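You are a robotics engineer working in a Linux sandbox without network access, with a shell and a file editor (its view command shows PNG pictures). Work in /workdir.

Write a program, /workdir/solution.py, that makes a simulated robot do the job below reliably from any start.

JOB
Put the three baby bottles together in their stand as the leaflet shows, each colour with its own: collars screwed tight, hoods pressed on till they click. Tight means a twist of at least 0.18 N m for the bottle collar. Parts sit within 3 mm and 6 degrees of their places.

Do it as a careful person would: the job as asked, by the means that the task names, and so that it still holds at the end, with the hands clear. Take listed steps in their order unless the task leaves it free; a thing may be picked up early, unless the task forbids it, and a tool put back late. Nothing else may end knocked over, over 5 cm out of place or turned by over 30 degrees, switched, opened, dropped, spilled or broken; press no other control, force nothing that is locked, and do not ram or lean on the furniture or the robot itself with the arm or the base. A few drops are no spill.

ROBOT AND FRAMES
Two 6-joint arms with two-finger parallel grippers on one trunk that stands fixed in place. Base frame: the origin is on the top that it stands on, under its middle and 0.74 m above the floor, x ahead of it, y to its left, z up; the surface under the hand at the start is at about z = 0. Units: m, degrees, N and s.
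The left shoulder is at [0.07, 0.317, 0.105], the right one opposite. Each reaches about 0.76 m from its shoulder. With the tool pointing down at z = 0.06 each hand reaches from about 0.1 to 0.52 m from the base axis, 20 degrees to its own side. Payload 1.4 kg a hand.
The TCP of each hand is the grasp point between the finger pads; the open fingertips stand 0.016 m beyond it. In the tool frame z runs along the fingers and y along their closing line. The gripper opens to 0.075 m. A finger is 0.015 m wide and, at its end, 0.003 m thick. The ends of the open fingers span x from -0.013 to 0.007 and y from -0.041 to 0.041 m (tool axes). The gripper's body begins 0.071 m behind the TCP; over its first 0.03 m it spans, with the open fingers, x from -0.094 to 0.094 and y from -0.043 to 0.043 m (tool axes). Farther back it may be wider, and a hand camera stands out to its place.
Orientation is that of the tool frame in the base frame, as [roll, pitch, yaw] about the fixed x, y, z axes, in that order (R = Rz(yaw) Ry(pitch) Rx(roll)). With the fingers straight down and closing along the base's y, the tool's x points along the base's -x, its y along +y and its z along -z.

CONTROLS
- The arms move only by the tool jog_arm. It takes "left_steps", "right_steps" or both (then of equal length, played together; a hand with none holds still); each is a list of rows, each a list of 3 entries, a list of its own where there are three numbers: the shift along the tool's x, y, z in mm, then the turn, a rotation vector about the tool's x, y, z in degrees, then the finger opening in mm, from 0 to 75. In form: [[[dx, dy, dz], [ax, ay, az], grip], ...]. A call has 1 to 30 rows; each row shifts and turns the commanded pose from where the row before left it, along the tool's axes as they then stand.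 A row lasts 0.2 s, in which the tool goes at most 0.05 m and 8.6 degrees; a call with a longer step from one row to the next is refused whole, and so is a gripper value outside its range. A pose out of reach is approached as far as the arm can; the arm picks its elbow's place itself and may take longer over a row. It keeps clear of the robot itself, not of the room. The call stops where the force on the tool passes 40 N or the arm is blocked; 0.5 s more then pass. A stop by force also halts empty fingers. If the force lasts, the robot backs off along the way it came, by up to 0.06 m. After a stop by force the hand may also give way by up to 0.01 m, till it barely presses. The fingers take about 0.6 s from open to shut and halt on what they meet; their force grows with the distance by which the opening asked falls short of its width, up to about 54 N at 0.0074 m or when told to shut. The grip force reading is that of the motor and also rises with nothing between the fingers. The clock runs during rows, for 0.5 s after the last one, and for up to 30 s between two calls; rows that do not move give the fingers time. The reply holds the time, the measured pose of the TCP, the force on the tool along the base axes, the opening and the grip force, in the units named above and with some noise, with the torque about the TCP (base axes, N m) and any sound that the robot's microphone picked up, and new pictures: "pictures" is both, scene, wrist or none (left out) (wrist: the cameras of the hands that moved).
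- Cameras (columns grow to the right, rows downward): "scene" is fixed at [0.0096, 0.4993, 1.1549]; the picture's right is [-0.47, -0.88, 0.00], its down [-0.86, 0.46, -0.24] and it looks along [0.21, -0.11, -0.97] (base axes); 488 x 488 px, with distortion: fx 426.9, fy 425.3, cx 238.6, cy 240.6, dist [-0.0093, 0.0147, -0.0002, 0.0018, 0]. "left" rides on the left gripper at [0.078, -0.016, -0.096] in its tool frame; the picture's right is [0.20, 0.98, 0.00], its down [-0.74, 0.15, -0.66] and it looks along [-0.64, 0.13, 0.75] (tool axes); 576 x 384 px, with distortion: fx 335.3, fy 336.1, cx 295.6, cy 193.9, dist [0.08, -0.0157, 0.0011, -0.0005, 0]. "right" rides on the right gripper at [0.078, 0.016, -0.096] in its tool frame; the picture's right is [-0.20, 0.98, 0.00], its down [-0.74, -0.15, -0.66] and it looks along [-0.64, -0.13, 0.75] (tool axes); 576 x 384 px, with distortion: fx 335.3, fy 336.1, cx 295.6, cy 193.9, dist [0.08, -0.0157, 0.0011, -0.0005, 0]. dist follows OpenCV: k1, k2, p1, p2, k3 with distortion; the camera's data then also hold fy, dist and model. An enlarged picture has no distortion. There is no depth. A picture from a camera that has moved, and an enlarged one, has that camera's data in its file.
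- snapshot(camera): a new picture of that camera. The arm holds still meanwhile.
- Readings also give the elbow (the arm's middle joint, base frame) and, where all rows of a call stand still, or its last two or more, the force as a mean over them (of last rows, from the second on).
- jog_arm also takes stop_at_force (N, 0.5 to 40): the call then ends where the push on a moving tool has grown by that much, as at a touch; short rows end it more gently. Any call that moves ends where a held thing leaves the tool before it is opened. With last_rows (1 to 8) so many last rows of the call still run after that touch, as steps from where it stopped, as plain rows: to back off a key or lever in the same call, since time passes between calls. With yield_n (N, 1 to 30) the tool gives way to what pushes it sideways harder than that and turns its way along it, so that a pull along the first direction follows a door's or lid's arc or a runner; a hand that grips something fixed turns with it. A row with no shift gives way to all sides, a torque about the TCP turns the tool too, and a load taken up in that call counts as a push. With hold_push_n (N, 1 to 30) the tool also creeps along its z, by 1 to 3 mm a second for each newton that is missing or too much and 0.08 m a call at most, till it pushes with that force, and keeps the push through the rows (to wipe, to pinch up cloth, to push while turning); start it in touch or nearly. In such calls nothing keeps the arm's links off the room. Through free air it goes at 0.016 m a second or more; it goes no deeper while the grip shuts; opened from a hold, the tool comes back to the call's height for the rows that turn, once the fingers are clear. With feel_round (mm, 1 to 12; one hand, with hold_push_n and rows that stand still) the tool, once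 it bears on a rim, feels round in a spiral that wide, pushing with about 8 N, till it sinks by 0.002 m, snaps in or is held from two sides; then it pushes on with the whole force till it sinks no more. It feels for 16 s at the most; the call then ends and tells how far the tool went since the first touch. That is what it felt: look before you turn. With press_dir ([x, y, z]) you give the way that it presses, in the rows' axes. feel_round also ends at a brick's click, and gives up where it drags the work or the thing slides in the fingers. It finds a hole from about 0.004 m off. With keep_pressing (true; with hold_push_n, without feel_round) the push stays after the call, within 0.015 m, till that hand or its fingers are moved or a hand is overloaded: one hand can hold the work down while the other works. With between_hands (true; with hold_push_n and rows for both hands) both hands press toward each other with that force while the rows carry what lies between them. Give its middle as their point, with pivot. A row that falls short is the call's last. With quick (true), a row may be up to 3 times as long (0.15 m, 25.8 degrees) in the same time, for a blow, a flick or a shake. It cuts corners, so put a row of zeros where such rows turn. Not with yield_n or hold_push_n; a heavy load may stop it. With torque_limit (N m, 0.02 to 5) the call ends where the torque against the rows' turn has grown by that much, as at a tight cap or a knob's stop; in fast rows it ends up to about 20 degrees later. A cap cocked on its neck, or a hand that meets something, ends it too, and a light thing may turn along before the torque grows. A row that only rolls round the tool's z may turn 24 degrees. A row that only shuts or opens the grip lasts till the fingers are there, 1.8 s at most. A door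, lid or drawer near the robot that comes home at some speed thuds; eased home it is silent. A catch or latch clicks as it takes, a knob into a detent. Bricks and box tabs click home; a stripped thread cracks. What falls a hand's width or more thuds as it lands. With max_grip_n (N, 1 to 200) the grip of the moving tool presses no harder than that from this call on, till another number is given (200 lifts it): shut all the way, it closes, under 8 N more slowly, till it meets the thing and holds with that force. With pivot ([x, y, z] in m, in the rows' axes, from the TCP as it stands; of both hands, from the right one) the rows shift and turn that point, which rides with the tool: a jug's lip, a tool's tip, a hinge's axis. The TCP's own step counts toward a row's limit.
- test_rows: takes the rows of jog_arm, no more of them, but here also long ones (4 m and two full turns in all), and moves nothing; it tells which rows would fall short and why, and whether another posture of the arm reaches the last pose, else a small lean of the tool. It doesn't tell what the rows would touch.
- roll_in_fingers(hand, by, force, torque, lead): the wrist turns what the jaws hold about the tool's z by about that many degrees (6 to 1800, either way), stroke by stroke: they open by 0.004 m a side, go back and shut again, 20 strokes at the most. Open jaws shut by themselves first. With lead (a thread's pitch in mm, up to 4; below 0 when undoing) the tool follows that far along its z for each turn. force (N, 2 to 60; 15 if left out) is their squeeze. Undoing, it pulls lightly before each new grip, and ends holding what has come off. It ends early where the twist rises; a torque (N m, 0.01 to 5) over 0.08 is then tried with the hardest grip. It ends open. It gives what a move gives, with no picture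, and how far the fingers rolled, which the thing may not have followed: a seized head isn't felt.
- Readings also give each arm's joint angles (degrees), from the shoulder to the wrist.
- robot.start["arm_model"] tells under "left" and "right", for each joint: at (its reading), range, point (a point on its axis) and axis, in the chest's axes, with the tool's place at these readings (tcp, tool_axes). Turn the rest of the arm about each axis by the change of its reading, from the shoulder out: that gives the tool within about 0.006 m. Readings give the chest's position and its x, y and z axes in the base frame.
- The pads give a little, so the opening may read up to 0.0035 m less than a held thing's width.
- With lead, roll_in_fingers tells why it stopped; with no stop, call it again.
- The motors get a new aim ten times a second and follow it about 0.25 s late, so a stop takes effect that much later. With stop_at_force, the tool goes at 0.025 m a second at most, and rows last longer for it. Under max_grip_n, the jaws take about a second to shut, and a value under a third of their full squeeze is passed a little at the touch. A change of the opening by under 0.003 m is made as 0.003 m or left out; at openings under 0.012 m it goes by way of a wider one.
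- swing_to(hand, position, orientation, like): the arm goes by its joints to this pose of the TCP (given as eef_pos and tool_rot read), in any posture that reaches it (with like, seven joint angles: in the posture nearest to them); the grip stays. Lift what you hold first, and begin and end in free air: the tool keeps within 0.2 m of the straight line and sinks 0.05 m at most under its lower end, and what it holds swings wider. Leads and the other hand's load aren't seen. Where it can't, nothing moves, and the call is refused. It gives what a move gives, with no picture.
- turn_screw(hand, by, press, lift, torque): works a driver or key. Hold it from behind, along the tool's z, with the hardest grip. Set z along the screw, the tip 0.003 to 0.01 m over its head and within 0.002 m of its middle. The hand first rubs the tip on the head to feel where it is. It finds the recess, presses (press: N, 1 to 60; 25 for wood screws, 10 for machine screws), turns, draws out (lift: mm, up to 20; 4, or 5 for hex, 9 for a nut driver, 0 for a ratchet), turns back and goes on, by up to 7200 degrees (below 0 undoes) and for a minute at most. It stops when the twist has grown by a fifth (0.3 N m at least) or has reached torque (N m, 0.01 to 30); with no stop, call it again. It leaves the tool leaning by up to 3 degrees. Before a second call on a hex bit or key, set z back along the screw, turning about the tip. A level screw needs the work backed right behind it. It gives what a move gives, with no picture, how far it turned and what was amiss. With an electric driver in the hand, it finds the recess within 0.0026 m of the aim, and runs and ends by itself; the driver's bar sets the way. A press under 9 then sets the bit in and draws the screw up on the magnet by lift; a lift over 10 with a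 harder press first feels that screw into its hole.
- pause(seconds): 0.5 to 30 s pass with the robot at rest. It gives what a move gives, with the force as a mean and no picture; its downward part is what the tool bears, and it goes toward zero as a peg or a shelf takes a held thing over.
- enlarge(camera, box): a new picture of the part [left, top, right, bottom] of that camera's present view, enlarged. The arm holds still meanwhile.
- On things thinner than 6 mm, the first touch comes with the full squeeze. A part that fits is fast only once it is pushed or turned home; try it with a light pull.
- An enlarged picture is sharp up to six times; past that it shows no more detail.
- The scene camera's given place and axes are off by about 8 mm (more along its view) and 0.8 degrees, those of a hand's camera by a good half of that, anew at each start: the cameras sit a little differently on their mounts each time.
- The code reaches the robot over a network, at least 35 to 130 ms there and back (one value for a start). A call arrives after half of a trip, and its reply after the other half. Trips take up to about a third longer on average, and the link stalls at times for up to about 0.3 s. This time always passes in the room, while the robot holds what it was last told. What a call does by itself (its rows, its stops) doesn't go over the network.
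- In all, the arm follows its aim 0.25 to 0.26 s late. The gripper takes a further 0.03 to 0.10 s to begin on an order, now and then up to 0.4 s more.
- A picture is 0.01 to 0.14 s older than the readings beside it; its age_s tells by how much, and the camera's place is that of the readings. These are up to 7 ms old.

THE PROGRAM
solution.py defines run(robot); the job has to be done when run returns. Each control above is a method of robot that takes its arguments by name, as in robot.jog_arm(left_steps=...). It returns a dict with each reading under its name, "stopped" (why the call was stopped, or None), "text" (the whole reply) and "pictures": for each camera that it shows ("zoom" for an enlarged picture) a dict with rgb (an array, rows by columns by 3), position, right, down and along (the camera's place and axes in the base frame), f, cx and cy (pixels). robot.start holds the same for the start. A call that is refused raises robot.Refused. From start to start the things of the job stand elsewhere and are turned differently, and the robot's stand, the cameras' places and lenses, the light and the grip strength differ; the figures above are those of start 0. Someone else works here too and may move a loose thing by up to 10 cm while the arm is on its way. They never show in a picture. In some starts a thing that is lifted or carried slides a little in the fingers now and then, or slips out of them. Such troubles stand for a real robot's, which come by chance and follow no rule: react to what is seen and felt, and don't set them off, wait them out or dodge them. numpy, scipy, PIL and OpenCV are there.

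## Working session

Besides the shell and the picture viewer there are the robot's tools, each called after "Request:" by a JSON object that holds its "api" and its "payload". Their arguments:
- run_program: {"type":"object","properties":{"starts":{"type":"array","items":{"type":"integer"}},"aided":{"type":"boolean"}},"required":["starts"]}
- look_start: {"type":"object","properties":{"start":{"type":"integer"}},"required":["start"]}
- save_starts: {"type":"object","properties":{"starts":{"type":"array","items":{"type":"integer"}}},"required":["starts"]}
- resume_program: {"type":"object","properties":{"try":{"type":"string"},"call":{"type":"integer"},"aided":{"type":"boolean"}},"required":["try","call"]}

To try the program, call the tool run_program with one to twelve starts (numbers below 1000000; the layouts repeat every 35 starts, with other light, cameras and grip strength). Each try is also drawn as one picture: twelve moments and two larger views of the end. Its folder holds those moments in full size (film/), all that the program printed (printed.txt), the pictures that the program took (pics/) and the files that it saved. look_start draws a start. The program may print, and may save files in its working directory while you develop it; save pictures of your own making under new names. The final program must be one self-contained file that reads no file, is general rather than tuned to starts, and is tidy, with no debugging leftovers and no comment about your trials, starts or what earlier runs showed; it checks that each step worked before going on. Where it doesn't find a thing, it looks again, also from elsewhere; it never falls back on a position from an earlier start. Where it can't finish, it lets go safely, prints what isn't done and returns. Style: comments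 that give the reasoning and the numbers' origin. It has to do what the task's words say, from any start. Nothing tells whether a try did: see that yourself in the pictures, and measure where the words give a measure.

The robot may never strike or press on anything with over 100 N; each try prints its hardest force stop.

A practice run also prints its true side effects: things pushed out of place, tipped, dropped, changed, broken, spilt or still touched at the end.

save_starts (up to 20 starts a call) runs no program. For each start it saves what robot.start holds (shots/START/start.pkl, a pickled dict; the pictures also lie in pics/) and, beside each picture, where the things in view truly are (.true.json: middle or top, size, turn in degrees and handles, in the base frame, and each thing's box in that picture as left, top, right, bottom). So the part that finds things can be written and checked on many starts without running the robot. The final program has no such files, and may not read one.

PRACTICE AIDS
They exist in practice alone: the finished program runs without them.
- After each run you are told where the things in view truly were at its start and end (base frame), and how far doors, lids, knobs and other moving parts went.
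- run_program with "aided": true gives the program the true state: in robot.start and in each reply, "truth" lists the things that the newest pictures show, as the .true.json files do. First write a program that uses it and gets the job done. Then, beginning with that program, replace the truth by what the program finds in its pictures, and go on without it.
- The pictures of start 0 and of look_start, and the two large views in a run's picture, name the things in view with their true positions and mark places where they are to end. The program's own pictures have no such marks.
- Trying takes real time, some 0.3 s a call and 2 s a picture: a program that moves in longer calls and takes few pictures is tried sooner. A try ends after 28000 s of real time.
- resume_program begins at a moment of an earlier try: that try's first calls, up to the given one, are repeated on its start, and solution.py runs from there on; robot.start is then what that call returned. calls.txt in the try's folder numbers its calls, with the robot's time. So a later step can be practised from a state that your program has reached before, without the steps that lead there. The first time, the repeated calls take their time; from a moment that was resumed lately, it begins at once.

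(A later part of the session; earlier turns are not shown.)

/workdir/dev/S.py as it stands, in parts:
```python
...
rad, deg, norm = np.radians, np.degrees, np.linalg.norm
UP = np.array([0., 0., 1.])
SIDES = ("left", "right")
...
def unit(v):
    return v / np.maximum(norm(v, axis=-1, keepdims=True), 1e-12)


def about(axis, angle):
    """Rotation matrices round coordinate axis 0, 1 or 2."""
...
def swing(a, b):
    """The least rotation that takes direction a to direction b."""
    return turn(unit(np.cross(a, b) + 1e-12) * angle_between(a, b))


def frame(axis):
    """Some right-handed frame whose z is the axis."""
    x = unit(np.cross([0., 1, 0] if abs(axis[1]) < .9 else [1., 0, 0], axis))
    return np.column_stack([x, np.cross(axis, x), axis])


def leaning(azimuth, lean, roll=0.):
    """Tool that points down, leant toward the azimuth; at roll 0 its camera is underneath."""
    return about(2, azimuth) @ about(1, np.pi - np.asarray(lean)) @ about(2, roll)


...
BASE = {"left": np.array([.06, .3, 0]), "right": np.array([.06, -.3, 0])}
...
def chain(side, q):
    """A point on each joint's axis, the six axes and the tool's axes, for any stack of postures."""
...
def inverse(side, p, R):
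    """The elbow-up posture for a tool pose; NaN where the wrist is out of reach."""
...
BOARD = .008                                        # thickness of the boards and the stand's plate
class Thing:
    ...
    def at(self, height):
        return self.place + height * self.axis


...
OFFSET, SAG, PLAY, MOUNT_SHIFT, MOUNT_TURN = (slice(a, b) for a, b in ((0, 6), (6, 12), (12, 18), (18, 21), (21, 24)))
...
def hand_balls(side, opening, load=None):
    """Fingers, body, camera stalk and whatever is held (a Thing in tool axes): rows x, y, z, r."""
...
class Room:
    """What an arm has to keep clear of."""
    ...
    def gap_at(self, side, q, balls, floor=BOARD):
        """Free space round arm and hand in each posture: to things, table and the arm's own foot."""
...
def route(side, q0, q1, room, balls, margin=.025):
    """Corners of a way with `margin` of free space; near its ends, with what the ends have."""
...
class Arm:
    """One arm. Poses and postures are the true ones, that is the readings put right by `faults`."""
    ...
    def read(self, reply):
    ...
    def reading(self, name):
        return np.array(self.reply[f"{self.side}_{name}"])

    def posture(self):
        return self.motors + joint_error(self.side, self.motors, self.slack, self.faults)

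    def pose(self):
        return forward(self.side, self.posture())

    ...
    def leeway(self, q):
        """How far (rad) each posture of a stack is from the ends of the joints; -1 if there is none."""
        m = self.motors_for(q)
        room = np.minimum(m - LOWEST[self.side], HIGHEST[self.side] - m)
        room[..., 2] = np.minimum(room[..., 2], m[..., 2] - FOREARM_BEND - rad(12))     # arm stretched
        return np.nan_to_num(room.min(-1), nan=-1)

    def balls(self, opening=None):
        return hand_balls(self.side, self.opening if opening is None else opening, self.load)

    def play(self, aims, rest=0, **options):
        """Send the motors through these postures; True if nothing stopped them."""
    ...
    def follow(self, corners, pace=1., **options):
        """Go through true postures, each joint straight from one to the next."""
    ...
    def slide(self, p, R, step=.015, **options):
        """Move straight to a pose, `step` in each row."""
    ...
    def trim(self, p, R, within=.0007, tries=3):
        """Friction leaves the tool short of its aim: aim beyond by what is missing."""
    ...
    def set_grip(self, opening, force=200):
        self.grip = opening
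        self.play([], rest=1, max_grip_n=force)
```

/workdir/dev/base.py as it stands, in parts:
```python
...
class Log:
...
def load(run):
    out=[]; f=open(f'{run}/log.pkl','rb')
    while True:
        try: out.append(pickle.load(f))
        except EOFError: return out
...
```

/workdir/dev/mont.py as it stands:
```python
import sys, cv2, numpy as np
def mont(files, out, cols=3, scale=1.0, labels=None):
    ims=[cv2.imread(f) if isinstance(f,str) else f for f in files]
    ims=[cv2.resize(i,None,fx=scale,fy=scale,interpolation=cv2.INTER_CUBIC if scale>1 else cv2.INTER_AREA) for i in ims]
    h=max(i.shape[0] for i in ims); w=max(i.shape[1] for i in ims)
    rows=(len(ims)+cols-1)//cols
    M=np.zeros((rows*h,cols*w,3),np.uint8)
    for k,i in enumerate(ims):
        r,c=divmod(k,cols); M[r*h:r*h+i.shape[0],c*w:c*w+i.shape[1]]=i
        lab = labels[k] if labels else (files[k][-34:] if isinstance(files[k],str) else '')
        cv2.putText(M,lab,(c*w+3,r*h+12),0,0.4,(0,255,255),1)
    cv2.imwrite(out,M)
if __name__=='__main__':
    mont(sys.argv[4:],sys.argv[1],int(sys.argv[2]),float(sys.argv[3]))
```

```bash
cd /workdir/dev; cat > t.py <<'E'
from vis0 import *
np.set_printoptions(precision=3,suppress=True,linewidth=200)
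D=pickle.load(open('/tmp/det.pkl','rb')); C=[]
for n,s,last,p,R,fs in D:
    for f in fs:
        if f['q']<.4: continue
        X=p+R@f['c']; a=R@f['a']
        for c in C:
            if c[0]==(f['k'],f['col']) and np.linalg.norm(c[1][0]-X)<.03: c[1].append(X); c[2].append(a); break
        else: C.append([(f['k'],f['col']),[X],[a]])
for c in sorted(C,key=lambda c:c[0]): print(c[0],len(c[1]),np.median(c[1],0),np.median(c[2],0))
E
python3 t.py
```

```text
('bottle', 'green') 1 [ 0.443 -0.609  0.029] [-0.992  0.013  0.128]
('bottle', 'green') 1 [0.457 0.163 0.056] [0.015 0.051 0.999]
('bottle', 'green') 3 [ 0.433 -0.533  0.029] [0.46  0.86  0.115]
('bottle', 'pink') 1 [ 0.469 -0.438  0.027] [-0.983  0.086  0.16 ]
('bottle', 'pink') 1 [ 0.429 -0.328  0.061] [ 0.014 -0.088  0.996]
('bottle', 'pink') 1 [ 0.354 -0.679  0.027] [ 0.987 -0.003  0.159]
('bottle', 'pink') 1 [ 0.394 -0.635  0.034] [-0.984 -0.177 -0.022]
('bottle', 'yellow') 1 [ 0.192 -0.604  0.027] [0.974 0.1   0.206]
('bottle', 'yellow') 1 [0.213 0.302 0.021] [ 0.237 -0.953  0.187]
('bottle', 'yellow') 1 [ 0.375 -0.442  0.027] [0.992 0.088 0.092]
('bottle', 'yellow') 1 [ 0.239 -0.255  0.045] [0.141 0.14  0.98 ]
('collar', 'green') 18 [ 0.279 -0.568  0.015] [ 0.011 -0.029  0.999]
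('collar', 'green') 3 [ 0.266 -0.574  0.014] [ 0.007 -0.014  1.   ]
('collar', 'pink') 1 [ 0.467 -0.478  0.021] [ 0.023 -0.076  0.997]
('collar', 'pink') 22 [ 0.482 -0.434  0.014] [ 0.002 -0.023  1.   ]
('collar', 'yellow') 6 [ 0.391 -0.43   0.013] [-0.005  0.278  0.96 ]
('collar', 'yellow') 18 [ 0.403 -0.423  0.016] [-0.01   0.266  0.964]
('collar', 'yellow') 1 [ 0.179 -0.65   0.018] [-0.028 -0.076  0.997]
('hood', 'green') 18 [ 0.448 -0.539  0.021] [ 0.009 -0.025  0.999]
('hood', 'green') 1 [ 0.454 -0.53   0.019] [ 0.006 -0.036  0.999]
('hood', 'pink') 10 [ 0.373 -0.64   0.019] [ 0.006 -0.025  1.   ]
('hood', 'yellow') 9 [ 0.182 -0.652  0.021] [-0.154 -0.023  0.988]
('ring', 'green') 6 [ 0.314 -0.22   0.02 ] [ 0.006 -0.017  0.999]
('ring', 'green') 2 [ 0.317 -0.217  0.025] [ 0.025 -0.045  0.999]
('ring', 'pink') 3 [ 0.379 -0.196  0.02 ] [-0.021  0.02   0.999]
('ring', 'pink') 1 [ 0.463 -0.475  0.022] [ 0.009 -0.085  0.996]
('ring', 'yellow') 2 [ 0.239 -0.252  0.018] [-0.01  -0.034  0.998]
('teat', 'beige') 8 [ 0.542 -0.014  0.03 ] [-0.     0.016  0.999]
('teat', 'beige') 4 [0.211 0.125 0.023] [-0.079 -0.015  0.995]
('vent', 'blue') 18 [0.473 0.004 0.022] [-0.934 -0.289  0.203]
('vent', 'blue') 13 [ 0.252 -0.054  0.021] [0.206 0.951 0.234]
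('vent', 'blue') 5 [ 0.328 -0.045  0.02 ] [-0.859  0.479  0.192]
```

```bash
cd /workdir/dev; cat > xp.py <<'E'
"aided physics experiments"
import time, pickle, os
from S import *
from base import Log
np.set_printoptions(precision=3,suppress=True,linewidth=200)
HALF=dict(bottle=.055,vent=.0415,teat=.0185,collar=.0135,hood=.0235)
def V(*a): return np.array(a,float)
class X:
    def __init__(s,robot,state=None):
        s.r=Log(robot); s.t0=time.time(); s.arm={k:Arm(s.r,k) for k in SIDES}
        a=s.arm['right']; a.faults[OFFSET]=rad([.54,-1.27,-1.37,-.5,1.12,-1.6]); a.faults[SAG]=rad([0,.11,.32,.28,1.84,-2.62]); a.faults[PLAY][0]=rad(.15)
        a=s.arm['left']; a.faults[OFFSET]=rad([.37,.21,-1.78,1.78,-.9,-.94]); a.faults[SAG]=rad([0,.01,.19,-.26,.3,-.9]); a.faults[PLAY][0]=rad(.15)
        T=lambda k,c,p,a=UP: Thing(k,c,V(*p)-HALF.get(k,0)*unit(V(*a)),unit(V(*a)))
        d=.09*V(np.cos(rad(27)),np.sin(rad(27)),0); c=V(.311,-.221,.008)
        s.T=dict(rp=T('ring','pink',c+d),rg=T('ring','green',c),ry=T('ring','yellow',c-d),
            bp=T('bottle','pink',(.315,.039,.063)),bg=T('bottle','green',(.455,.182,.063)),by=T('bottle','yellow',(.206,.277,.026),(.07,-1,0)),
            v0=T('vent','blue',(.465,.014,.02),(-.934,-.289,.208)),v1=T('vent','blue',(.245,-.053,.017),(.2,.93,.31)),v2=T('vent','blue',(.325,-.038,.017),(-.83,.46,.31)),
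            t0=T('teat','beige',(.392,.021,.0265)),t1=T('teat','beige',(.53,-.002,.0265)),t2=T('teat','beige',(.202,.136,.023),(-.3,0,.95)),
            cp=T('collar','pink',(.48,-.435,.0215)),cg=T('collar','green',(.276,-.575,.0215)),cy=T('collar','yellow',(.4,-.426,.021),(0,.31,.95)),
            hp=T('hood','pink',(.375,-.646,.0315)),hg=T('hood','green',(.449,-.54,.0315)),hy=T('hood','yellow',(.185,-.662,.028),(-.17,0,.985)))
        for i in range(3): s.T[f'p{i}']=T('peg','',(.375+.08*(i-1)*1.0,.085,.044))
        if state:
            d=pickle.load(open(f'/workdir/runs/st_{state}.pkl','rb')); s.T=d['T']
            for k in SIDES: s.arm[k].__dict__.update(d[k])
    def save(s,name):
        pickle.dump(dict(T=s.T,**{k:{n:getattr(a,n) for n in('aim','slack','grip','load')} for k,a in s.arm.items()}),open(f'/workdir/runs/st_{name}.pkl','wb')); print('== saved',name,'call',s.r.n,'wall',round(time.time()-s.t0),'robot',s.r.last['time_s'])
    def room(s,side,but=()):
        o=[k for k in SIDES if k!=side][0]; P=chain(o,s.arm[o].posture())[0]; p,R=s.arm[o].pose()
        rods=[(BASE[o],BASE[o]+.12*UP,.06),(P[1],P[2],.05),(P[2],P[3],.05),(P[3],P[4],.05),(P[4],p,.1),(V(0,0,0),V(0,0,1.),.04)]
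        return Room([t for k,t in s.T.items() if k not in but],rods,(.565,-.44,-.02))
    def go(s,side,q,but=()):
        a=s.arm[side]; return a.follow(route(side,a.posture(),q,s.room(side,but),a.balls(max(a.opening,a.grip))),rest=1)
    def truth(s,side=None,kind=None,near=None):
        out=[]
        for c in ([side] if side else [])+['scene']:
            out+=s.r.snapshot(camera=c)['truth']
            s.seen=out
            if kind:
                o=[t for t in out if t['name'].split()[-1]==kind and np.linalg.norm(V(*t['centre'])-near)<.04]
                if o: return min(o,key=lambda t:np.linalg.norm(V(*t['centre'])-near))
        return None if kind else out
    def show(s,side,near,tag=''):
        T={t['name']+str(t['centre']):t for t in s.truth(side)}
        print(tag,[(t['name'].split()[-1],t['centre'],t.get('yaw'),t.get('tilt')) for t in T.values() if np.hypot(*(V(*t['centre'])-near)[:2])<.03 or 'stand' in t['name']])
    def state(s,side,tag=''):
        a=s.arm[side]; p,R=a.pose(); print(tag,'p',(p*1000).round(1),'lag',deg(a.aim-a.motors).round(1),'F',a.reading('ft_force'),'M',a.reading('ft_torque'),'open',a.opening,a.reading('gripper_force'),a.reply['stopped'],[l for l in a.reply['text'].split('\n') if not l.startswith(('left','right','chest','time','truth'))])
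    def options(s,side,poses,load,opening,but,floor=BOARD):
        "poses: list of (p,R) stacks over azimuth -> score per azimuth"
        a=s.arm[side]; room=s.room(side,but); balls=hand_balls(side,opening,load); sc=1e9
        for p,R in poses:
            q=inverse(side,p,R); lee=a.leeway(q); ok=lee>0; g=np.full(len(q),-1.)
            if ok.any(): g[ok]=room.gap_at(side,q[ok],balls,floor-.01)
            sc=np.minimum(sc,np.minimum(g/.02,np.minimum(lee/.15,1))+.05*lee-.05*abs(np.nan_to_num(q[:,4])))
        return sc
    def pick(s,side,key,lean,h,pad=(-.002,0,.006),opening=.075,force=20,roll=0,back=.06):
        a=s.arm[side]; t=s.T[key]; az=rad(np.arange(0,360,5))
        R=frame(t.axis)@leaning(az,rad(lean),rad(roll)); p=t.at(h)-R@V(*pad); pre=p-back*R[:,:,2]
        sc=s.options(side,[(p,R),(pre,R),(p+.04*UP,R)],None,opening,(key,))
        if t.axis[2]<.7: sc-=3*abs(R[:,2,1])
        i=sc.argmax(); print('pick',key,'score',sc[i].round(2),'q',deg(inverse(side,p[i],R[i])).round())
        assert sc[i]>0
        p,R,pre=p[i],R[i],pre[i]; a.grip=opening; s.go(side,inverse(side,pre,R)); a.trim(pre,R,.0015,2); s.r.snapshot(camera=side)
        a.slide(p,R,.012,rest=1); a.trim(p,R); s.r.snapshot(camera=side); s.state(side,'at grip')
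        a.set_grip(0,force); a.play([],rest=2); s.state(side,'gripped'); p,R=a.pose()
        a.load=Thing(t.kind,t.colour,R.T@(t.place-p),R.T@t.axis); s.held=key; del s.T[key]
        a.slide(p+.04*UP,R,.012,rest=1); s.state(side,'lifted'); s.inhand(side)
    def inhand(s,side):
        a=s.arm[side]; p,R=a.pose(); l=a.load; c=p+R@l.at(HALF[l.kind]); t=s.truth(side,l.kind,c)
        print('in hand: truth-model',(1000*(V(*t['centre'])-c)).round(1),'tilt',t['tilt'],'model tilt',deg(np.arccos((R@l.axis)[2])).round(1))
        l.place=l.place+R.T@(V(*t['centre'])-c)
    def hover(s,side,place,rise,but=(),az=None):
        a=s.arm[side]; l=a.load; A=rad(np.arange(0,360,5)) if az is None else rad([az])
        R=about(2,A)@swing(l.axis,UP); p=place-R@l.place
        sc=s.options(side,[(p,R),(p+rise*UP,R)],None,a.opening+.012,but); i=sc.argmax(); p,R=p[i],R[i]; print('place score',sc[i].round(2),'az',deg(A[i]),'q',deg(inverse(side,p,R)).round())
        assert sc[i]>0
        s.go(side,inverse(side,p+rise*UP,R)); a.trim(p+rise*UP,R); s.inhand(side); p=place-R@l.place; a.trim(p+rise*UP,R); s.inhand(side)
        s.zoom(side,place+rise*UP)
        return place-R@l.place,R
    def zoom(s,side,X,w=.06):
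        s.r.enlarge(camera=side,box=[144,70,432,262])
        pic=s.r.start['pictures']['scene']; v=(X-pic['position'])@np.array([pic['right'],pic['down'],pic['along']]).T; u=v[:2]/v[2]*pic['f']+[pic['cx'],pic['cy']]; k=max(41,w*pic['f']/v[2])
        s.r.enlarge(camera='scene',box=[float(x) for x in(u[0]-k,u[1]-k,u[0]+k,u[1]+k)])
    def release(s,side,key,place,extra=.012,back=.06):
        a=s.arm[side]; l=a.load; a.load=None; a.set_grip(min(.075,a.opening+extra)); a.play([],rest=2); p,R=a.pose(); s.T[key]=Thing(l.kind,l.colour,place,UP)
        a.slide(p-back*R[:,2],R,.012,rest=1)
E
cat > /workdir/solution.py <<'E'
import sys; sys.path.insert(0,'/workdir/dev')
from xp import *
def run(robot):
    x=X(robot); L,A=x.arm['left'],x.arm['right']
    print('wall',time.time())
    L.follow([rad([0,0,70,70,0,0]),rad([60,-30,110,60,0,0])])
    x.pick('right','bp',25,.07)
    x.save('a')
    ring=x.T['rp']; p,R=x.hover('right',ring.place,.035,but=('rp',))
    x.save('b')
    for z in(.025,.018,.01,.003,-.003):
        A.slide(p+z*UP,R,.004,rest=1,stop_at_force=10); x.state('right',f'down {z}'); x.show('right',ring.place)
    x.save('c')
    for ang in(-10,-20,0,15,0):
        Q=about(2,rad(ang)); A.slide(ring.place+Q@(p-ring.place),Q@R,.01,rest=2); x.state('right',f'twist {ang}'); x.show('right',ring.place)
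    A.slide(p+.008*UP,R,.004,rest=2); x.state('right','pull'); x.show('right',ring.place)
    A.slide(p-.003*UP,R,.004,rest=2); x.state('right','down'); x.show('right',ring.place)
    x.release('right','bp',ring.place,back=.08); x.show('right',ring.place); x.zoom('right',ring.at(.05))
    x.save('d')
E
python3 -c "import xp"
```

```text
(no output)
```

Request:
{"api": "run_program", "payload": {"starts": [1], "aided": true}}

```text
start 1: the program ran to its end; ended at 52 s after 65 calls; force stops 0; side effects: none; picture: runs/008_start1/film.png
truly, at the start (base frame, m): bottle stand middle [0.311, -0.221, 0.016], turned -153.0 degrees; bottle teat middle [0.202, 0.136, 0.023], turned 79.0 degrees; baby bottle middle [0.455, 0.182, 0.063], turned 14.0 degrees; bottle vent middle [0.325, -0.038, 0.017], turned -119.0 degrees; bottle teat middle [0.392, 0.021, 0.027], turned 151.0 degrees; baby bottle middle [0.206, 0.277, 0.026], turned 4.0 degrees; bottle vent middle [0.465, 0.014, 0.02], turned -56.0 degrees; bottle teat middle [0.53, -0.002, 0.027], turned -52.0 degrees; bottle collar middle [0.48, -0.435, 0.022], turned -71.0 degrees; teat hood middle [0.375, -0.646, 0.032], turned 25.0 degrees; bottle collar middle [0.276, -0.575, 0.022], turned 8.0 degrees; teat hood middle [0.449, -0.54, 0.032], turned 101.0 degrees; bottle collar middle [0.4, -0.426, 0.021], turned -10.0 degrees; teat hood middle [0.185, -0.662, 0.028], turned 166.0 degrees; drying board middle [0.375, 0.085, 0.022], turned -90.0 degrees; yellow towel middle [0.284, 0.496, 0.015], its own corners [[0.179, 0.369, 0.001], [0.37, 0.378, 0.002], [0.381, 0.619, 0.001], [0.188, 0.613, 0.001]], 33% lying open
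truly, at the end (base frame, m): bottle stand middle [0.311, -0.221, 0.016], turned -153.0 degrees; baby bottle middle [0.389, -0.181, 0.064], turned -119.0 degrees; bottle teat middle [0.202, 0.136, 0.023], turned 79.0 degrees; baby bottle middle [0.455, 0.182, 0.063], turned 14.0 degrees; bottle vent middle [0.325, -0.038, 0.017], turned -119.0 degrees; bottle teat middle [0.392, 0.021, 0.027], turned 150.0 degrees; baby bottle middle [0.206, 0.277, 0.026], turned 4.0 degrees; bottle vent middle [0.465, 0.014, 0.02], turned -56.0 degrees; bottle teat middle [0.53, -0.002, 0.027], turned -52.0 degrees; bottle collar middle [0.48, -0.435, 0.022], turned -71.0 degrees; teat hood middle [0.375, -0.646, 0.032], turned 25.0 degrees; bottle collar middle [0.276, -0.575, 0.022], turned 8.0 degrees; teat hood middle [0.449, -0.54, 0.032], turned 101.0 degrees; bottle collar middle [0.4, -0.426, 0.021], turned -10.0 degrees; teat hood middle [0.185, -0.662, 0.028], turned 166.0 degrees; drip dish middle [0.095, 0.465, 0.023], turned -90.0 degrees
[ 0.1  0.2  0.3 -0.8 -0.2 -0.2] F [-0.5 -0.4  1.2] M [0.01 0.02 0.01] open 0.0513 18.5 None []
 [('stand', [0.311, -0.221, 0.016], -153.0, 0), ('bottle', [0.389, -0.181, 0.068], -119.0, 0)]
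down -0.003 p [ 388.6 -183.1   82.7] lag [0. 0. 0. 0. 0. 0.] F [ 0.1 -0.3  1.5] M [ 0.01 -0.04  0.01] open 0.0513 18.7 stopped in row 3 (right hand): the force on the tool changed by as much as was asked; the commanded pose now lies on the row's line, as far along as the tool got ["stopped in row 3 (right hand): the force on the tool changed by as much as was asked; the commanded pose now lies on the row's line, as far along as the tool got"]
 [('stand', [0.311, -0.221, 0.016], -153.0, 0), ('bottle', [0.389, -0.181, 0.064], -119.0, 0)]
== saved c call 37 wall 39 robot 32.5
twist -10 p [ 389.9 -183.5   82.5] lag [ 0.2  0.2 -0.1 -0.   0.7  1.5] F [-2.  -1.   3.9] M [-0.09  0.05  0.16] open 0.0513 18.5 None []
 [('stand', [0.311, -0.221, 0.016], -153.0, 0), ('bottle', [0.39, -0.181, 0.064], -127.0, 0)]
twist -20 p [ 389.6 -182.8   82.7] lag [-0.   0.3 -0.2  0.2  0.5  1.6] F [-0.5 -0.2  3.8] M [-0.08  0.08  0.12] open 0.0513 18.3 None []
 [('stand', [0.311, -0.221, 0.016], -153.0, 0), ('bottle', [0.39, -0.181, 0.064], -137.0, 0)]
twist 0 p [ 389.  -182.7   82.5] lag [ 0.1  0.2  0.  -0.4 -0.3 -0.7] F [-0.5  1.3  4.4] M [-0.06  0.01 -0.07] open 0.0513 18.0 None []
 [('stand', [0.311, -0.221, 0.016], -153.0, 0), ('bottle', [0.39, -0.181, 0.064], -120.0, 0)]
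twist 15 p [ 389.9 -182.3   82.4] lag [-0.1  0.2 -0.1 -0.1 -0.6 -1.2] F [-3.3 -2.   2.5] M [ 0.01 -0.06 -0.13] open 0.051 18.0 None []
 [('stand', [0.311, -0.221, 0.016], -153.0, 0), ('bottle', [0.39, -0.181, 0.064], -105.0, 0)]
twist 0 p [ 389.8 -183.2   82.3] lag [ 0.1  0.1 -0.  -0.2  0.8  1.4] F [ 1.2 -0.2  7.4] M [-0.14  0.01  0.17] open 0.051 18.0 None []
 [('stand', [0.311, -0.221, 0.016], -153.0, 0), ('bottle', [0.39, -0.18, 0.064], -117.0, 0)]
pull p [ 390.4 -183.1   87.2] lag [ 0.1 -0.1 -0.5  0.5  0.4  0.5] F [-0.6  0.8 -1.1] M [ 0.02 -0.02  0.02] open 0.051 18.3 None []
 [('stand', [0.311, -0.221, 0.016], -153.0, 0), ('bottle', [0.39, -0.18, 0.068], -118.0, 0)]
down p [ 388.6 -183.4   81.9] lag [ 0.   0.4  0.4 -1.   0.4  0.3] F [-1.4 -0.2 12.5] M [-0.15  0.03  0.  ] open 0.051 18.6 None []
 [('stand', [0.311, -0.221, 0.016], -153.0, 0), ('bottle', [0.389, -0.181, 0.064], -119.0, 0)]
 [('stand', [0.311, -0.221, 0.016], -153.0, 0), ('bottle', [0.389, -0.181, 0.064], -119.0, 0)]
== saved d call 65 wall 68 robot 51.4
```

```bash
cd /workdir; cat runs/008_start1/printed.txt | cut -c1-260 | head -24; ls runs/008_start1/pics/*.png | tr '\n' ' '; python3 dev/mont.py v/a.png 3 .9 $(ls runs/008_start1/pics/*right.png | sed -n '2,5p') $(ls runs/008_start1/pics/*zoom.png) $(ls runs/008_start1/pics/*right.png | sed -n '11p')
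```

```text
wall 1798678515.964508
pick bp score 1.03 q [53. 20. 92. 43. -1. -2.]
at grip p [312.3  35.4  81.9] lag [-0.1  0.1 -0.2 -0.5 -0.2 -0.6] F [-0.4 -0.1  0. ] M [-0.04 -0.01 -0.03] open 0.0751 0.1 None []
gripped p [312.8  36.1  82.6] lag [-0.   0.1 -0.1 -0.4 -0.2 -0.5] F [-0.2  0.1  2.5] M [-0.04  0.06 -0.06] open 0.0513 17.5 None []
lifted p [313.9  37.  120.1] lag [ 0.1 -0.1 -0.4  0.8  0.   0.1] F [-0.3  0.3 -1. ] M [ 0.02 -0.05  0.02] open 0.0513 18.3 None []
in hand: truth-model [-1.1  1.  -0.5] tilt 0 model tilt 0.2
== saved a call 13 wall 17 robot 18.1
place score 1.03 az 20.0 q [ 20.   4. 111.  40.  -0.  -0.]
in hand: truth-model [-2.8 -0.8  0.9] tilt 0 model tilt 0.2
in hand: truth-model [0.1 0.4 0.1] tilt 0 model tilt 0.2
== saved b call 22 wall 25 robot 24.7
down 0.025 p [ 388.1 -183.4  106.5] lag [-0.1  0.1 -0.1 -0.5 -0.2 -0.2] F [2.6 0.4 1.3] M [-0.05  0.02 -0.01] open 0.0513 18.0 None []
 [('stand', [0.311, -0.221, 0.016], -153.0, 0), ('bottle', [0.389, -0.181, 0.088], -119.0, 0)]
down 0.018 p [ 388.6 -183.3   99.9] lag [-0.1  0.1  0.1 -0.6 -0.3 -0.2] F [-2.1 -0.5 -0.2] M [-0.01  0.03 -0.03] open 0.0513 18.2 None []
 [('stand', [0.311, -0.221, 0.016], -153.0, 0), ('bottle', [0.389, -0.181, 0.081], -119.0, 0)]
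down 0.01 p [ 388.6 -183.2   92.9] lag [ 0.   0.2  0.2 -0.7 -0.2 -0.2] F [-0.1 -0.9  1.3] M [-0.03  0.05 -0.01] open 0.0513 18.8 None []
 [('stand', [0.311, -0.221, 0.016], -153.0, 0), ('bottle', [0.389, -0.181, 0.074], -119.0, 0)]
down 0.003 p [ 388.8 -183.2   86.4] lag [ 0.1  0.2  0.3 -0.8 -0.2 -0.2] F [-0.5 -0.4  1.2] M [0.01 0.02 0.01] open 0.0513 18.5 None []
 [('stand', [0.311, -0.221, 0.016], -153.0, 0), ('bottle', [0.389, -0.181, 0.068], -119.0, 0)]
down -0.003 p [ 388.6 -183.1   82.7] lag [0. 0. 0. 0. 0. 0.] F [ 0.1 -0.3  1.5] M [ 0.01 -0.04  0.01] open 0.0513 18.7 stopped in row 3 (right hand): the force on the tool changed by as much as was asked; the commanded pose now lies on the row's line, as far a
 [('stand', [0.311, -0.221, 0.016], -153.0, 0), ('bottle', [0.389, -0.181, 0.064], -119.0, 0)]
== saved c call 37 wall 39 robot 32.5
twist -10 p [ 389.9 -183.5   82.5] lag [ 0.2  0.2 -0.1 -0.   0.7  1.5] F [-2.  -1.   3.9] M [-0.09  0.05  0.16] open 0.0513 18.5 None []
 [('stand', [0.311, -0.221, 0.016], -153.0, 0), ('bottle', [0.39, -0.181, 0.064], -127.0, 0)]
runs/008_start1/pics/000_left.png runs/008_start1/pics/000_right.png runs/008_start1/pics/000_scene.png runs/008_start1/pics/005_right.png runs/008_start1/pics/011_right.png runs/008_start1/pics/016_right.png runs/008_start1/pics/019_right.png runs/008_start1/pics/024_right.png runs/008_start1/pics/025_zoom.png runs/008_start1/pics/026_zoom.png runs/008_start1/pics/028_right.png runs/008_start1/pics/029_scene.png runs/008_start1/pics/031_right.png runs/008_start1/pics/032_scene.png runs/008_start1/pics/034_right.png runs/008_start1/pics/035_scene.png runs/008_start1/pics/037_right.png runs/008_start1/pics/038_scene.png runs/008_start1/pics/040_right.png runs/008_start1/pics/041_scene.png runs/008_start1/pics/043_right.png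 runs/008_start1/pics/044_scene.png runs/008_start1/pics/046_right.png runs/008_start1/pics/047_scene.png runs/008_start1/pics/049_right.png runs/008_start1/pics/050_scene.png runs/008_start1/pics/052_right.png runs/008_start1/pics/053_scene.png runs/008_start1/pics/055_right.png runs/008_start1/pics/056_scene.png runs/008_start1/pics/058_right.png runs/008_start1/pics/059_scene.png runs/008_start1/pics/061_right.png runs/008_start1/pics/062_scene.png runs/008_start1/pics/066_right.png runs/008_start1/pics/067_scene.png runs/008_start1/pics/068_zoom.png runs/008_start1/pics/069_zoom.png 
```

View /workdir/v/a.png

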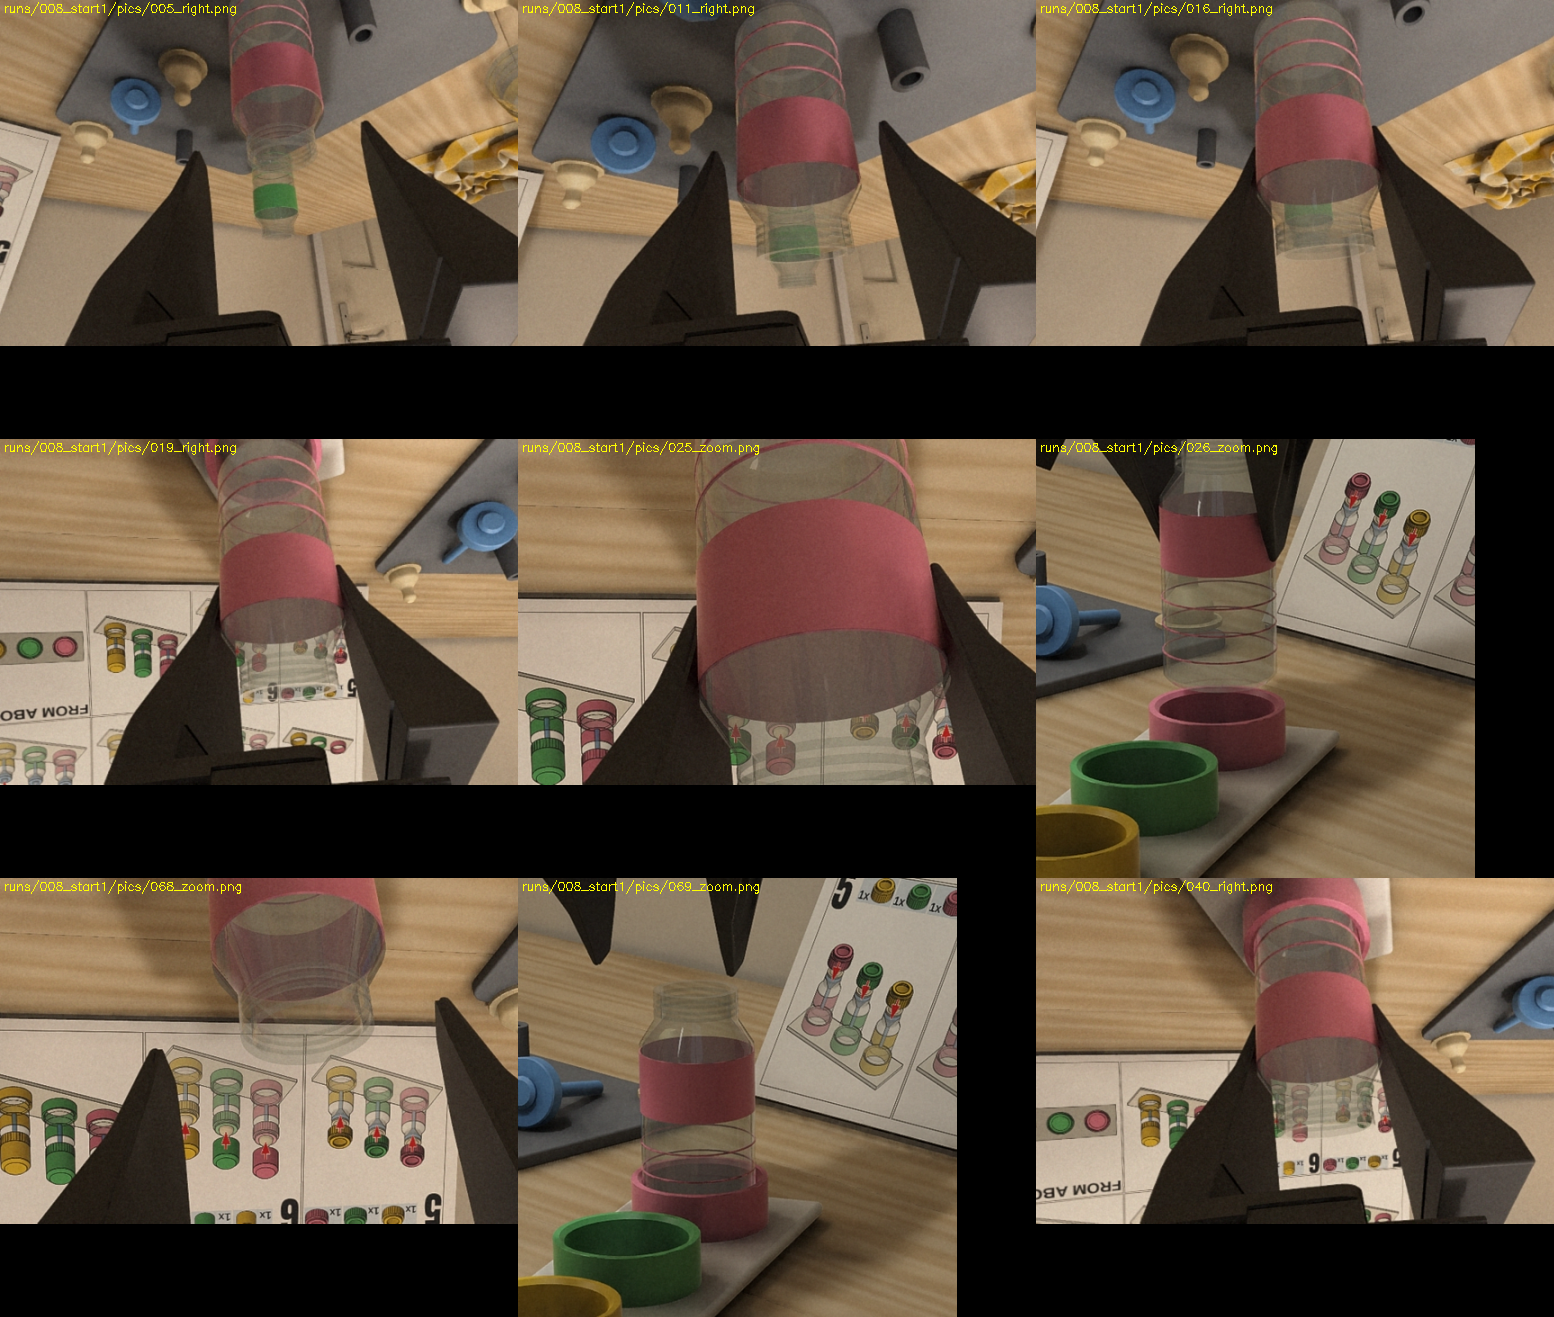

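```bash
cd /workdir; sed -i 's/\[l for l in a.reply\[.text.\].split(.\\n.) if not l.startswith((.left.,.right.,.chest.,.time.,.truth.))\])/[l[:150] for l in a.reply["text"].split("\\n") if not l.startswith(("left","right","chest","time","truth","stopped"))])/; s/a.reply\[.stopped.\],\[l/(a.reply["stopped"] or "")[:90],[l/' dev/xp.py; grep -n "def state" -A1 dev/xp.py; cat > /workdir/solution.py <<'E'
import sys; sys.path.insert(0,'/workdir/dev')
from xp import *
def run(robot):
    x=X(robot,'d'); L,A=x.arm['left'],x.arm['right']
    c=V(.3895,-.181,0); x.T['bp'].place=c+.009*UP
    x.pick('right','v1',45,.075,pad=(-.001,0,.008),opening=.055,force=15,back=.05)
    x.save('e')
    seat=c+(.119-.071)*UP
    p,R=x.hover('right',seat,.082,but=('rp','bp'))
    x.save('f')
    for z in(.05,.025,.012,.006,.002,-.002,-.006):
        ok=A.slide(p+z*UP,R,.004 if z<.02 else .012,rest=1,**(dict(stop_at_force=8) if z<.02 else {})); x.state('right',f'down {z}'); x.show('right',c)
        if z in(.025,.006): x.zoom('right',c+.12*UP)
        if not ok: break
    x.zoom('right',c+.12*UP)
    x.release('right','v1',seat,back=.05); x.show('right',c); x.zoom('right',c+.12*UP)
    x.save('g')
    x.pick('right','t0',25,.031,pad=(-.001,0,.007),opening=.035,force=8,back=.05)
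    x.save('h')
    seat=c+(.119+.0083)*UP
    p,R=x.hover('right',seat,.015,but=('rp','bp','v1'))
    x.save('i')
    for z in(.006,.002,-.002):
        ok=A.slide(p+z*UP,R,.004,rest=1,stop_at_force=6); x.state('right',f'down {z}'); x.show('right',c)
        if not ok: break
    x.zoom('right',c+.13*UP)
    x.release('right','t0',seat,back=.05); x.show('right',c); x.zoom('right',c+.13*UP)
    x.save('j')
E
```

```text
45:    def state(s,side,tag=''):
46-        a=s.arm[side]; p,R=a.pose(); print(tag,'p',(p*1000).round(1),'lag',deg(a.aim-a.motors).round(1),'F',a.reading('ft_force'),'M',a.reading('ft_torque'),'open',a.opening,a.reading('gripper_force'),(a.reply["stopped"] or "")[:90],[l[:150] for l in a.reply["text"].split("\n") if not l.startswith(("left","right","chest","time","truth","stopped"))])
```

Request:
{"api": "resume_program", "payload": {"try": "008_start1", "call": 65, "aided": true}}

```text
start 1: the program crashed; ended at 52 s after 0 calls; force stops 0; side effects: none; picture: runs/009_start1/film.png
truly, at the start (base frame, m): bottle stand middle [0.311, -0.221, 0.016], turned -153.0 degrees; bottle teat middle [0.202, 0.136, 0.023], turned 79.0 degrees; baby bottle middle [0.455, 0.182, 0.063], turned 14.0 degrees; bottle vent middle [0.325, -0.038, 0.017], turned -119.0 degrees; bottle teat middle [0.392, 0.021, 0.027], turned 151.0 degrees; baby bottle middle [0.206, 0.277, 0.026], turned 4.0 degrees; bottle vent middle [0.465, 0.014, 0.02], turned -56.0 degrees; bottle teat middle [0.53, -0.002, 0.027], turned -52.0 degrees; bottle collar middle [0.48, -0.435, 0.022], turned -71.0 degrees; teat hood middle [0.375, -0.646, 0.032], turned 25.0 degrees; bottle collar middle [0.276, -0.575, 0.022], turned 8.0 degrees; teat hood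 middle [0.449, -0.54, 0.032], turned 101.0 degrees; bottle collar middle [0.4, -0.426, 0.021], turned -10.0 degrees; teat hood middle [0.185, -0.662, 0.028], turned 166.0 degrees; drying board middle [0.375, 0.085, 0.022], turned -90.0 degrees; yellow towel middle [0.284, 0.496, 0.015], its own corners [[0.179, 0.369, 0.001], [0.37, 0.378, 0.002], [0.381, 0.619, 0.001], [0.188, 0.613, 0.001]], 33% lying open
truly, at the end (base frame, m): bottle stand middle [0.311, -0.221, 0.016], turned -153.0 degrees; baby bottle middle [0.389, -0.181, 0.064], turned -119.0 degrees; bottle teat middle [0.202, 0.136, 0.023], turned 79.0 degrees; baby bottle middle [0.455, 0.182, 0.063], turned 14.0 degrees; bottle vent middle [0.325, -0.038, 0.017], turned -119.0 degrees; bottle teat middle [0.392, 0.021, 0.027], turned 150.0 degrees; baby bottle middle [0.206, 0.277, 0.026], turned 4.0 degrees; bottle vent middle [0.465, 0.014, 0.02], turned -56.0 degrees; bottle teat middle [0.53, -0.002, 0.027], turned -52.0 degrees; bottle collar middle [0.48, -0.435, 0.022], turned -71.0 degrees; teat hood middle [0.375, -0.646, 0.032], turned 25.0 degrees; bottle collar middle [0.276, -0.575, 0.022], turned 8.0 degrees; teat hood middle [0.449, -0.54, 0.032], turned 101.0 degrees; bottle collar middle [0.4, -0.426, 0.021], turned -10.0 degrees; teat hood middle [0.185, -0.662, 0.028], turned 166.0 degrees; drip dish middle [0.095, 0.465, 0.023], turned -90.0 degrees
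pick v1 score -50.09 q [ 61.  53.  59.  94.   8. -14.]
Traceback (most recent call last):
  File "solution.py", line 6, in run
    x.pick('right','v1',45,.075,pad=(-.001,0,.008),opening=.055,force=15,back=.05)
    ~~~~~~^^^^^^^^^^^^^^^^^^^^^^^^^^^^^^^^^^^^^^^^^^^^^^^^^^^^^^^^^^^^^^^^^^^^^^^^
  File "/workdir/dev/xp.py", line 61, in pick
    assert sc[i]>0
           ^^^^^^^
AssertionError
```

```bash
cd /workdir/dev; cat > t.py <<'E'
from xp import *
from base import load
last={}
for n,name,k,d in load('/workdir/runs/008_start1'): last.update(d)
class M: start=dict(last,pictures={}); Refused=Exception
os.chdir('/tmp'); x=X(M,'d')
for key in('v0','v1','v2'):
  t=x.T[key]
  for roll in(0,180):
    o=[]
    for lean in range(25,91,5):
        az=rad(np.arange(0,360,5)); R=frame(t.axis)@leaning(az,rad(lean),rad(roll)); p=t.at(.075)-R@V(-.001,0,.008); pre=p-.05*R[:,:,2]
        sc=x.options('right',[(p,R),(pre,R),(p+.04*UP,R)],None,.055,(key,))-3*np.maximum(abs(R[:,2,1])-.1,0); o.append(sc.max())
    print(key,roll,np.array(o).round(1))
E
python3 t.py
```

```text
v0 0 [ -3.3  -2.9  -3.   -3.   -2.8  -2.5  -3.3  -4.2  -5.   -5.6  -5.7  -5.  -50.  -50.1]
v0 180 [ -1.3  -1.1  -0.7  -0.1   0.5   0.6   0.7   0.8   0.8   0.6  -0.   -0.8  -1.9 -50.1]
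v1 0 [-50.1 -50.1 -50.1 -50.1 -50.  -50.  -50.    0.    0.    0.    0.    0.   -0.    0. ]
v1 180 [-50.1 -50.  -50.  -50.  -50.  -50.  -50.  -50.  -50.  -50.  -50.  -50.   -5.7  -2.4]
v2 0 [-0.4 -0.4 -0.5 -0.5 -0.4 -0.3 -0.2 -0.1  0.1  0.2  0.3  0.3  0.4  0.4]
v2 180 [0.2 0.3 0.4 0.5 0.5 0.6 0.6 0.6 0.6 0.6 0.6 0.6 0.5 0.5]
```

```bash
cd /workdir; sed -i "s/'v1',45,.075,pad=(-.001,0,.008),opening=.055,force=15,back=.05/'v2',45,.075,pad=(-.001,0,.008),opening=.055,force=15,back=.05,roll=180/; s/'v1'/'v2'/g" solution.py; sed -i 's/sc-=3\*abs(R\[:,2,1\])/sc-=3*np.maximum(abs(R[:,2,1])-.05,0)/' dev/xp.py
```

```text
(no output)
```

Request:
{"api": "resume_program", "payload": {"try": "008_start1", "call": 65, "aided": true}}

```text
start 1: the program crashed; ended at 73 s after 17 calls; force stops 0; side effects: feeder vent1 is still touched; picture: runs/010_start1/film.png
truly, at the start (base frame, m): bottle stand middle [0.311, -0.221, 0.016], turned -153.0 degrees; bottle teat middle [0.202, 0.136, 0.023], turned 79.0 degrees; baby bottle middle [0.455, 0.182, 0.063], turned 14.0 degrees; bottle vent middle [0.325, -0.038, 0.017], turned -119.0 degrees; bottle teat middle [0.392, 0.021, 0.027], turned 151.0 degrees; baby bottle middle [0.206, 0.277, 0.026], turned 4.0 degrees; bottle vent middle [0.465, 0.014, 0.02], turned -56.0 degrees; bottle teat middle [0.53, -0.002, 0.027], turned -52.0 degrees; bottle collar middle [0.48, -0.435, 0.022], turned -71.0 degrees; teat hood middle [0.375, -0.646, 0.032], turned 25.0 degrees; bottle collar middle [0.276, -0.575, 0.022], turned 8.0 degrees; teat hood middle [0.449, -0.54, 0.032], turned 101.0 degrees; bottle collar middle [0.4, -0.426, 0.021], turned -10.0 degrees; teat hood middle [0.185, -0.662,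 0.028], turned 166.0 degrees; drying board middle [0.375, 0.085, 0.022], turned -90.0 degrees; yellow towel middle [0.284, 0.496, 0.015], its own corners [[0.179, 0.369, 0.001], [0.37, 0.378, 0.002], [0.381, 0.619, 0.001], [0.188, 0.613, 0.001]], 33% lying open
truly, at the end (base frame, m): bottle stand middle [0.311, -0.221, 0.016], turned -153.0 degrees; baby bottle middle [0.389, -0.181, 0.064], turned -119.0 degrees; bottle teat middle [0.202, 0.136, 0.023], turned 79.0 degrees; baby bottle middle [0.455, 0.182, 0.063], turned 14.0 degrees; bottle vent middle [0.39, -0.181, 0.171], turned 67.0 degrees; bottle teat middle [0.392, 0.021, 0.027], turned 151.0 degrees; baby bottle middle [0.206, 0.277, 0.026], turned 4.0 degrees; bottle vent middle [0.465, 0.014, 0.02], turned -56.0 degrees; bottle teat middle [0.53, -0.002, 0.027], turned -52.0 degrees; bottle collar middle [0.48, -0.435, 0.022], turned -71.0 degrees; teat hood middle [0.375, -0.646, 0.032], turned 25.0 degrees; bottle collar middle [0.276, -0.575, 0.022], turned 8.0 degrees; teat hood middle [0.449, -0.54, 0.032], turned 101.0 degrees; bottle collar middle [0.4, -0.426, 0.021], turned -10.0 degrees; teat hood middle [0.185, -0.662, 0.028], turned 166.0 degrees; drip dish middle [0.095, 0.465, 0.023], turned -90.0 degrees
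pick v2 score 0.45 q [ 56.  21. 100.  56.  27.  84.]
at grip p [292.7 -20.7  33.9] lag [ 0.1  0.7 -0.6  0.1  0.5 -0.3] F [-0.6 -0.7  1.2] M [ 0.    0.04 -0.02] open 0.0551 0.0  []
gripped p [293.6 -19.8  32.1] lag [-0.   0.2 -0.3  0.2  0.4 -0.2] F [0.5 1.2 1.8] M [ 0.01  0.   -0.03] open 0.035 10.2  []
lifted p [293.4 -19.4  69.9] lag [ 0.   0.  -0.5  0.7  0.1  0. ] F [-0.5  0.  -2.1] M [0.02 0.01 0.01] open 0.035 11.1  []
in hand: truth-model [ 2.2  0.5 -0.7] tilt 72 model tilt 71.8
== saved e call 9 wall 11 robot 62.6
place score 0.98 az 145.0 q [  45.    4.  118.   48.   44. -104.]
in hand: truth-model [-1.4  4.9  1.8] tilt 3 model tilt 0.0
in hand: truth-model [ 0.6 -0.5 -0.6] tilt 3 model tilt 0.2
Traceback (most recent call last):
  File "solution.py", line 9, in run
    p,R=x.hover('right',seat,.082,but=('rp','bp'))
        ~~~~~~~^^^^^^^^^^^^^^^^^^^^^^^^^^^^^^^^^^^
  File "/workdir/dev/xp.py", line 77, in hover
    s.zoom(side,place+rise*UP)
    ~~~~~~^^^^^^^^^^^^^^^^^^^^
  File "/workdir/dev/xp.py", line 81, in zoom
    pic=s.r.start['pictures']['scene']; v=(X-pic['position'])@np.array([pic['right'],pic['down'],pic['along']]).T; u=v[:2]/v[2]*pic['f']+[pic['cx'],pic['cy']]; k=max(41,w*pic['f']/v[2])
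        ~~~~~~~~~~~~~~~~~~~~~^^^^^^^^^
KeyError: 'scene'
```

```bash
cd /workdir; tail -3 runs/010_start1/calls.txt; sed -i "s#pic=s.r.start\['pictures'\]\['scene'\]#pic=pickle.load(open('/workdir/shots/1/start.pkl','rb'))['pictures']['scene']#" dev/xp.py; python3 - <<'E'
s=open('/workdir/solution.py').read()
s=s.replace("X(robot,'d')","X(robot,'e')").replace("    x.pick('right','v2'","    #").replace("    x.save('e')\n","")
open('/workdir/solution.py','w').write(s)
E
```

```text
80 72.9 s jog_arm
81 72.9 s snapshot
82 73.0 s enlarge
```

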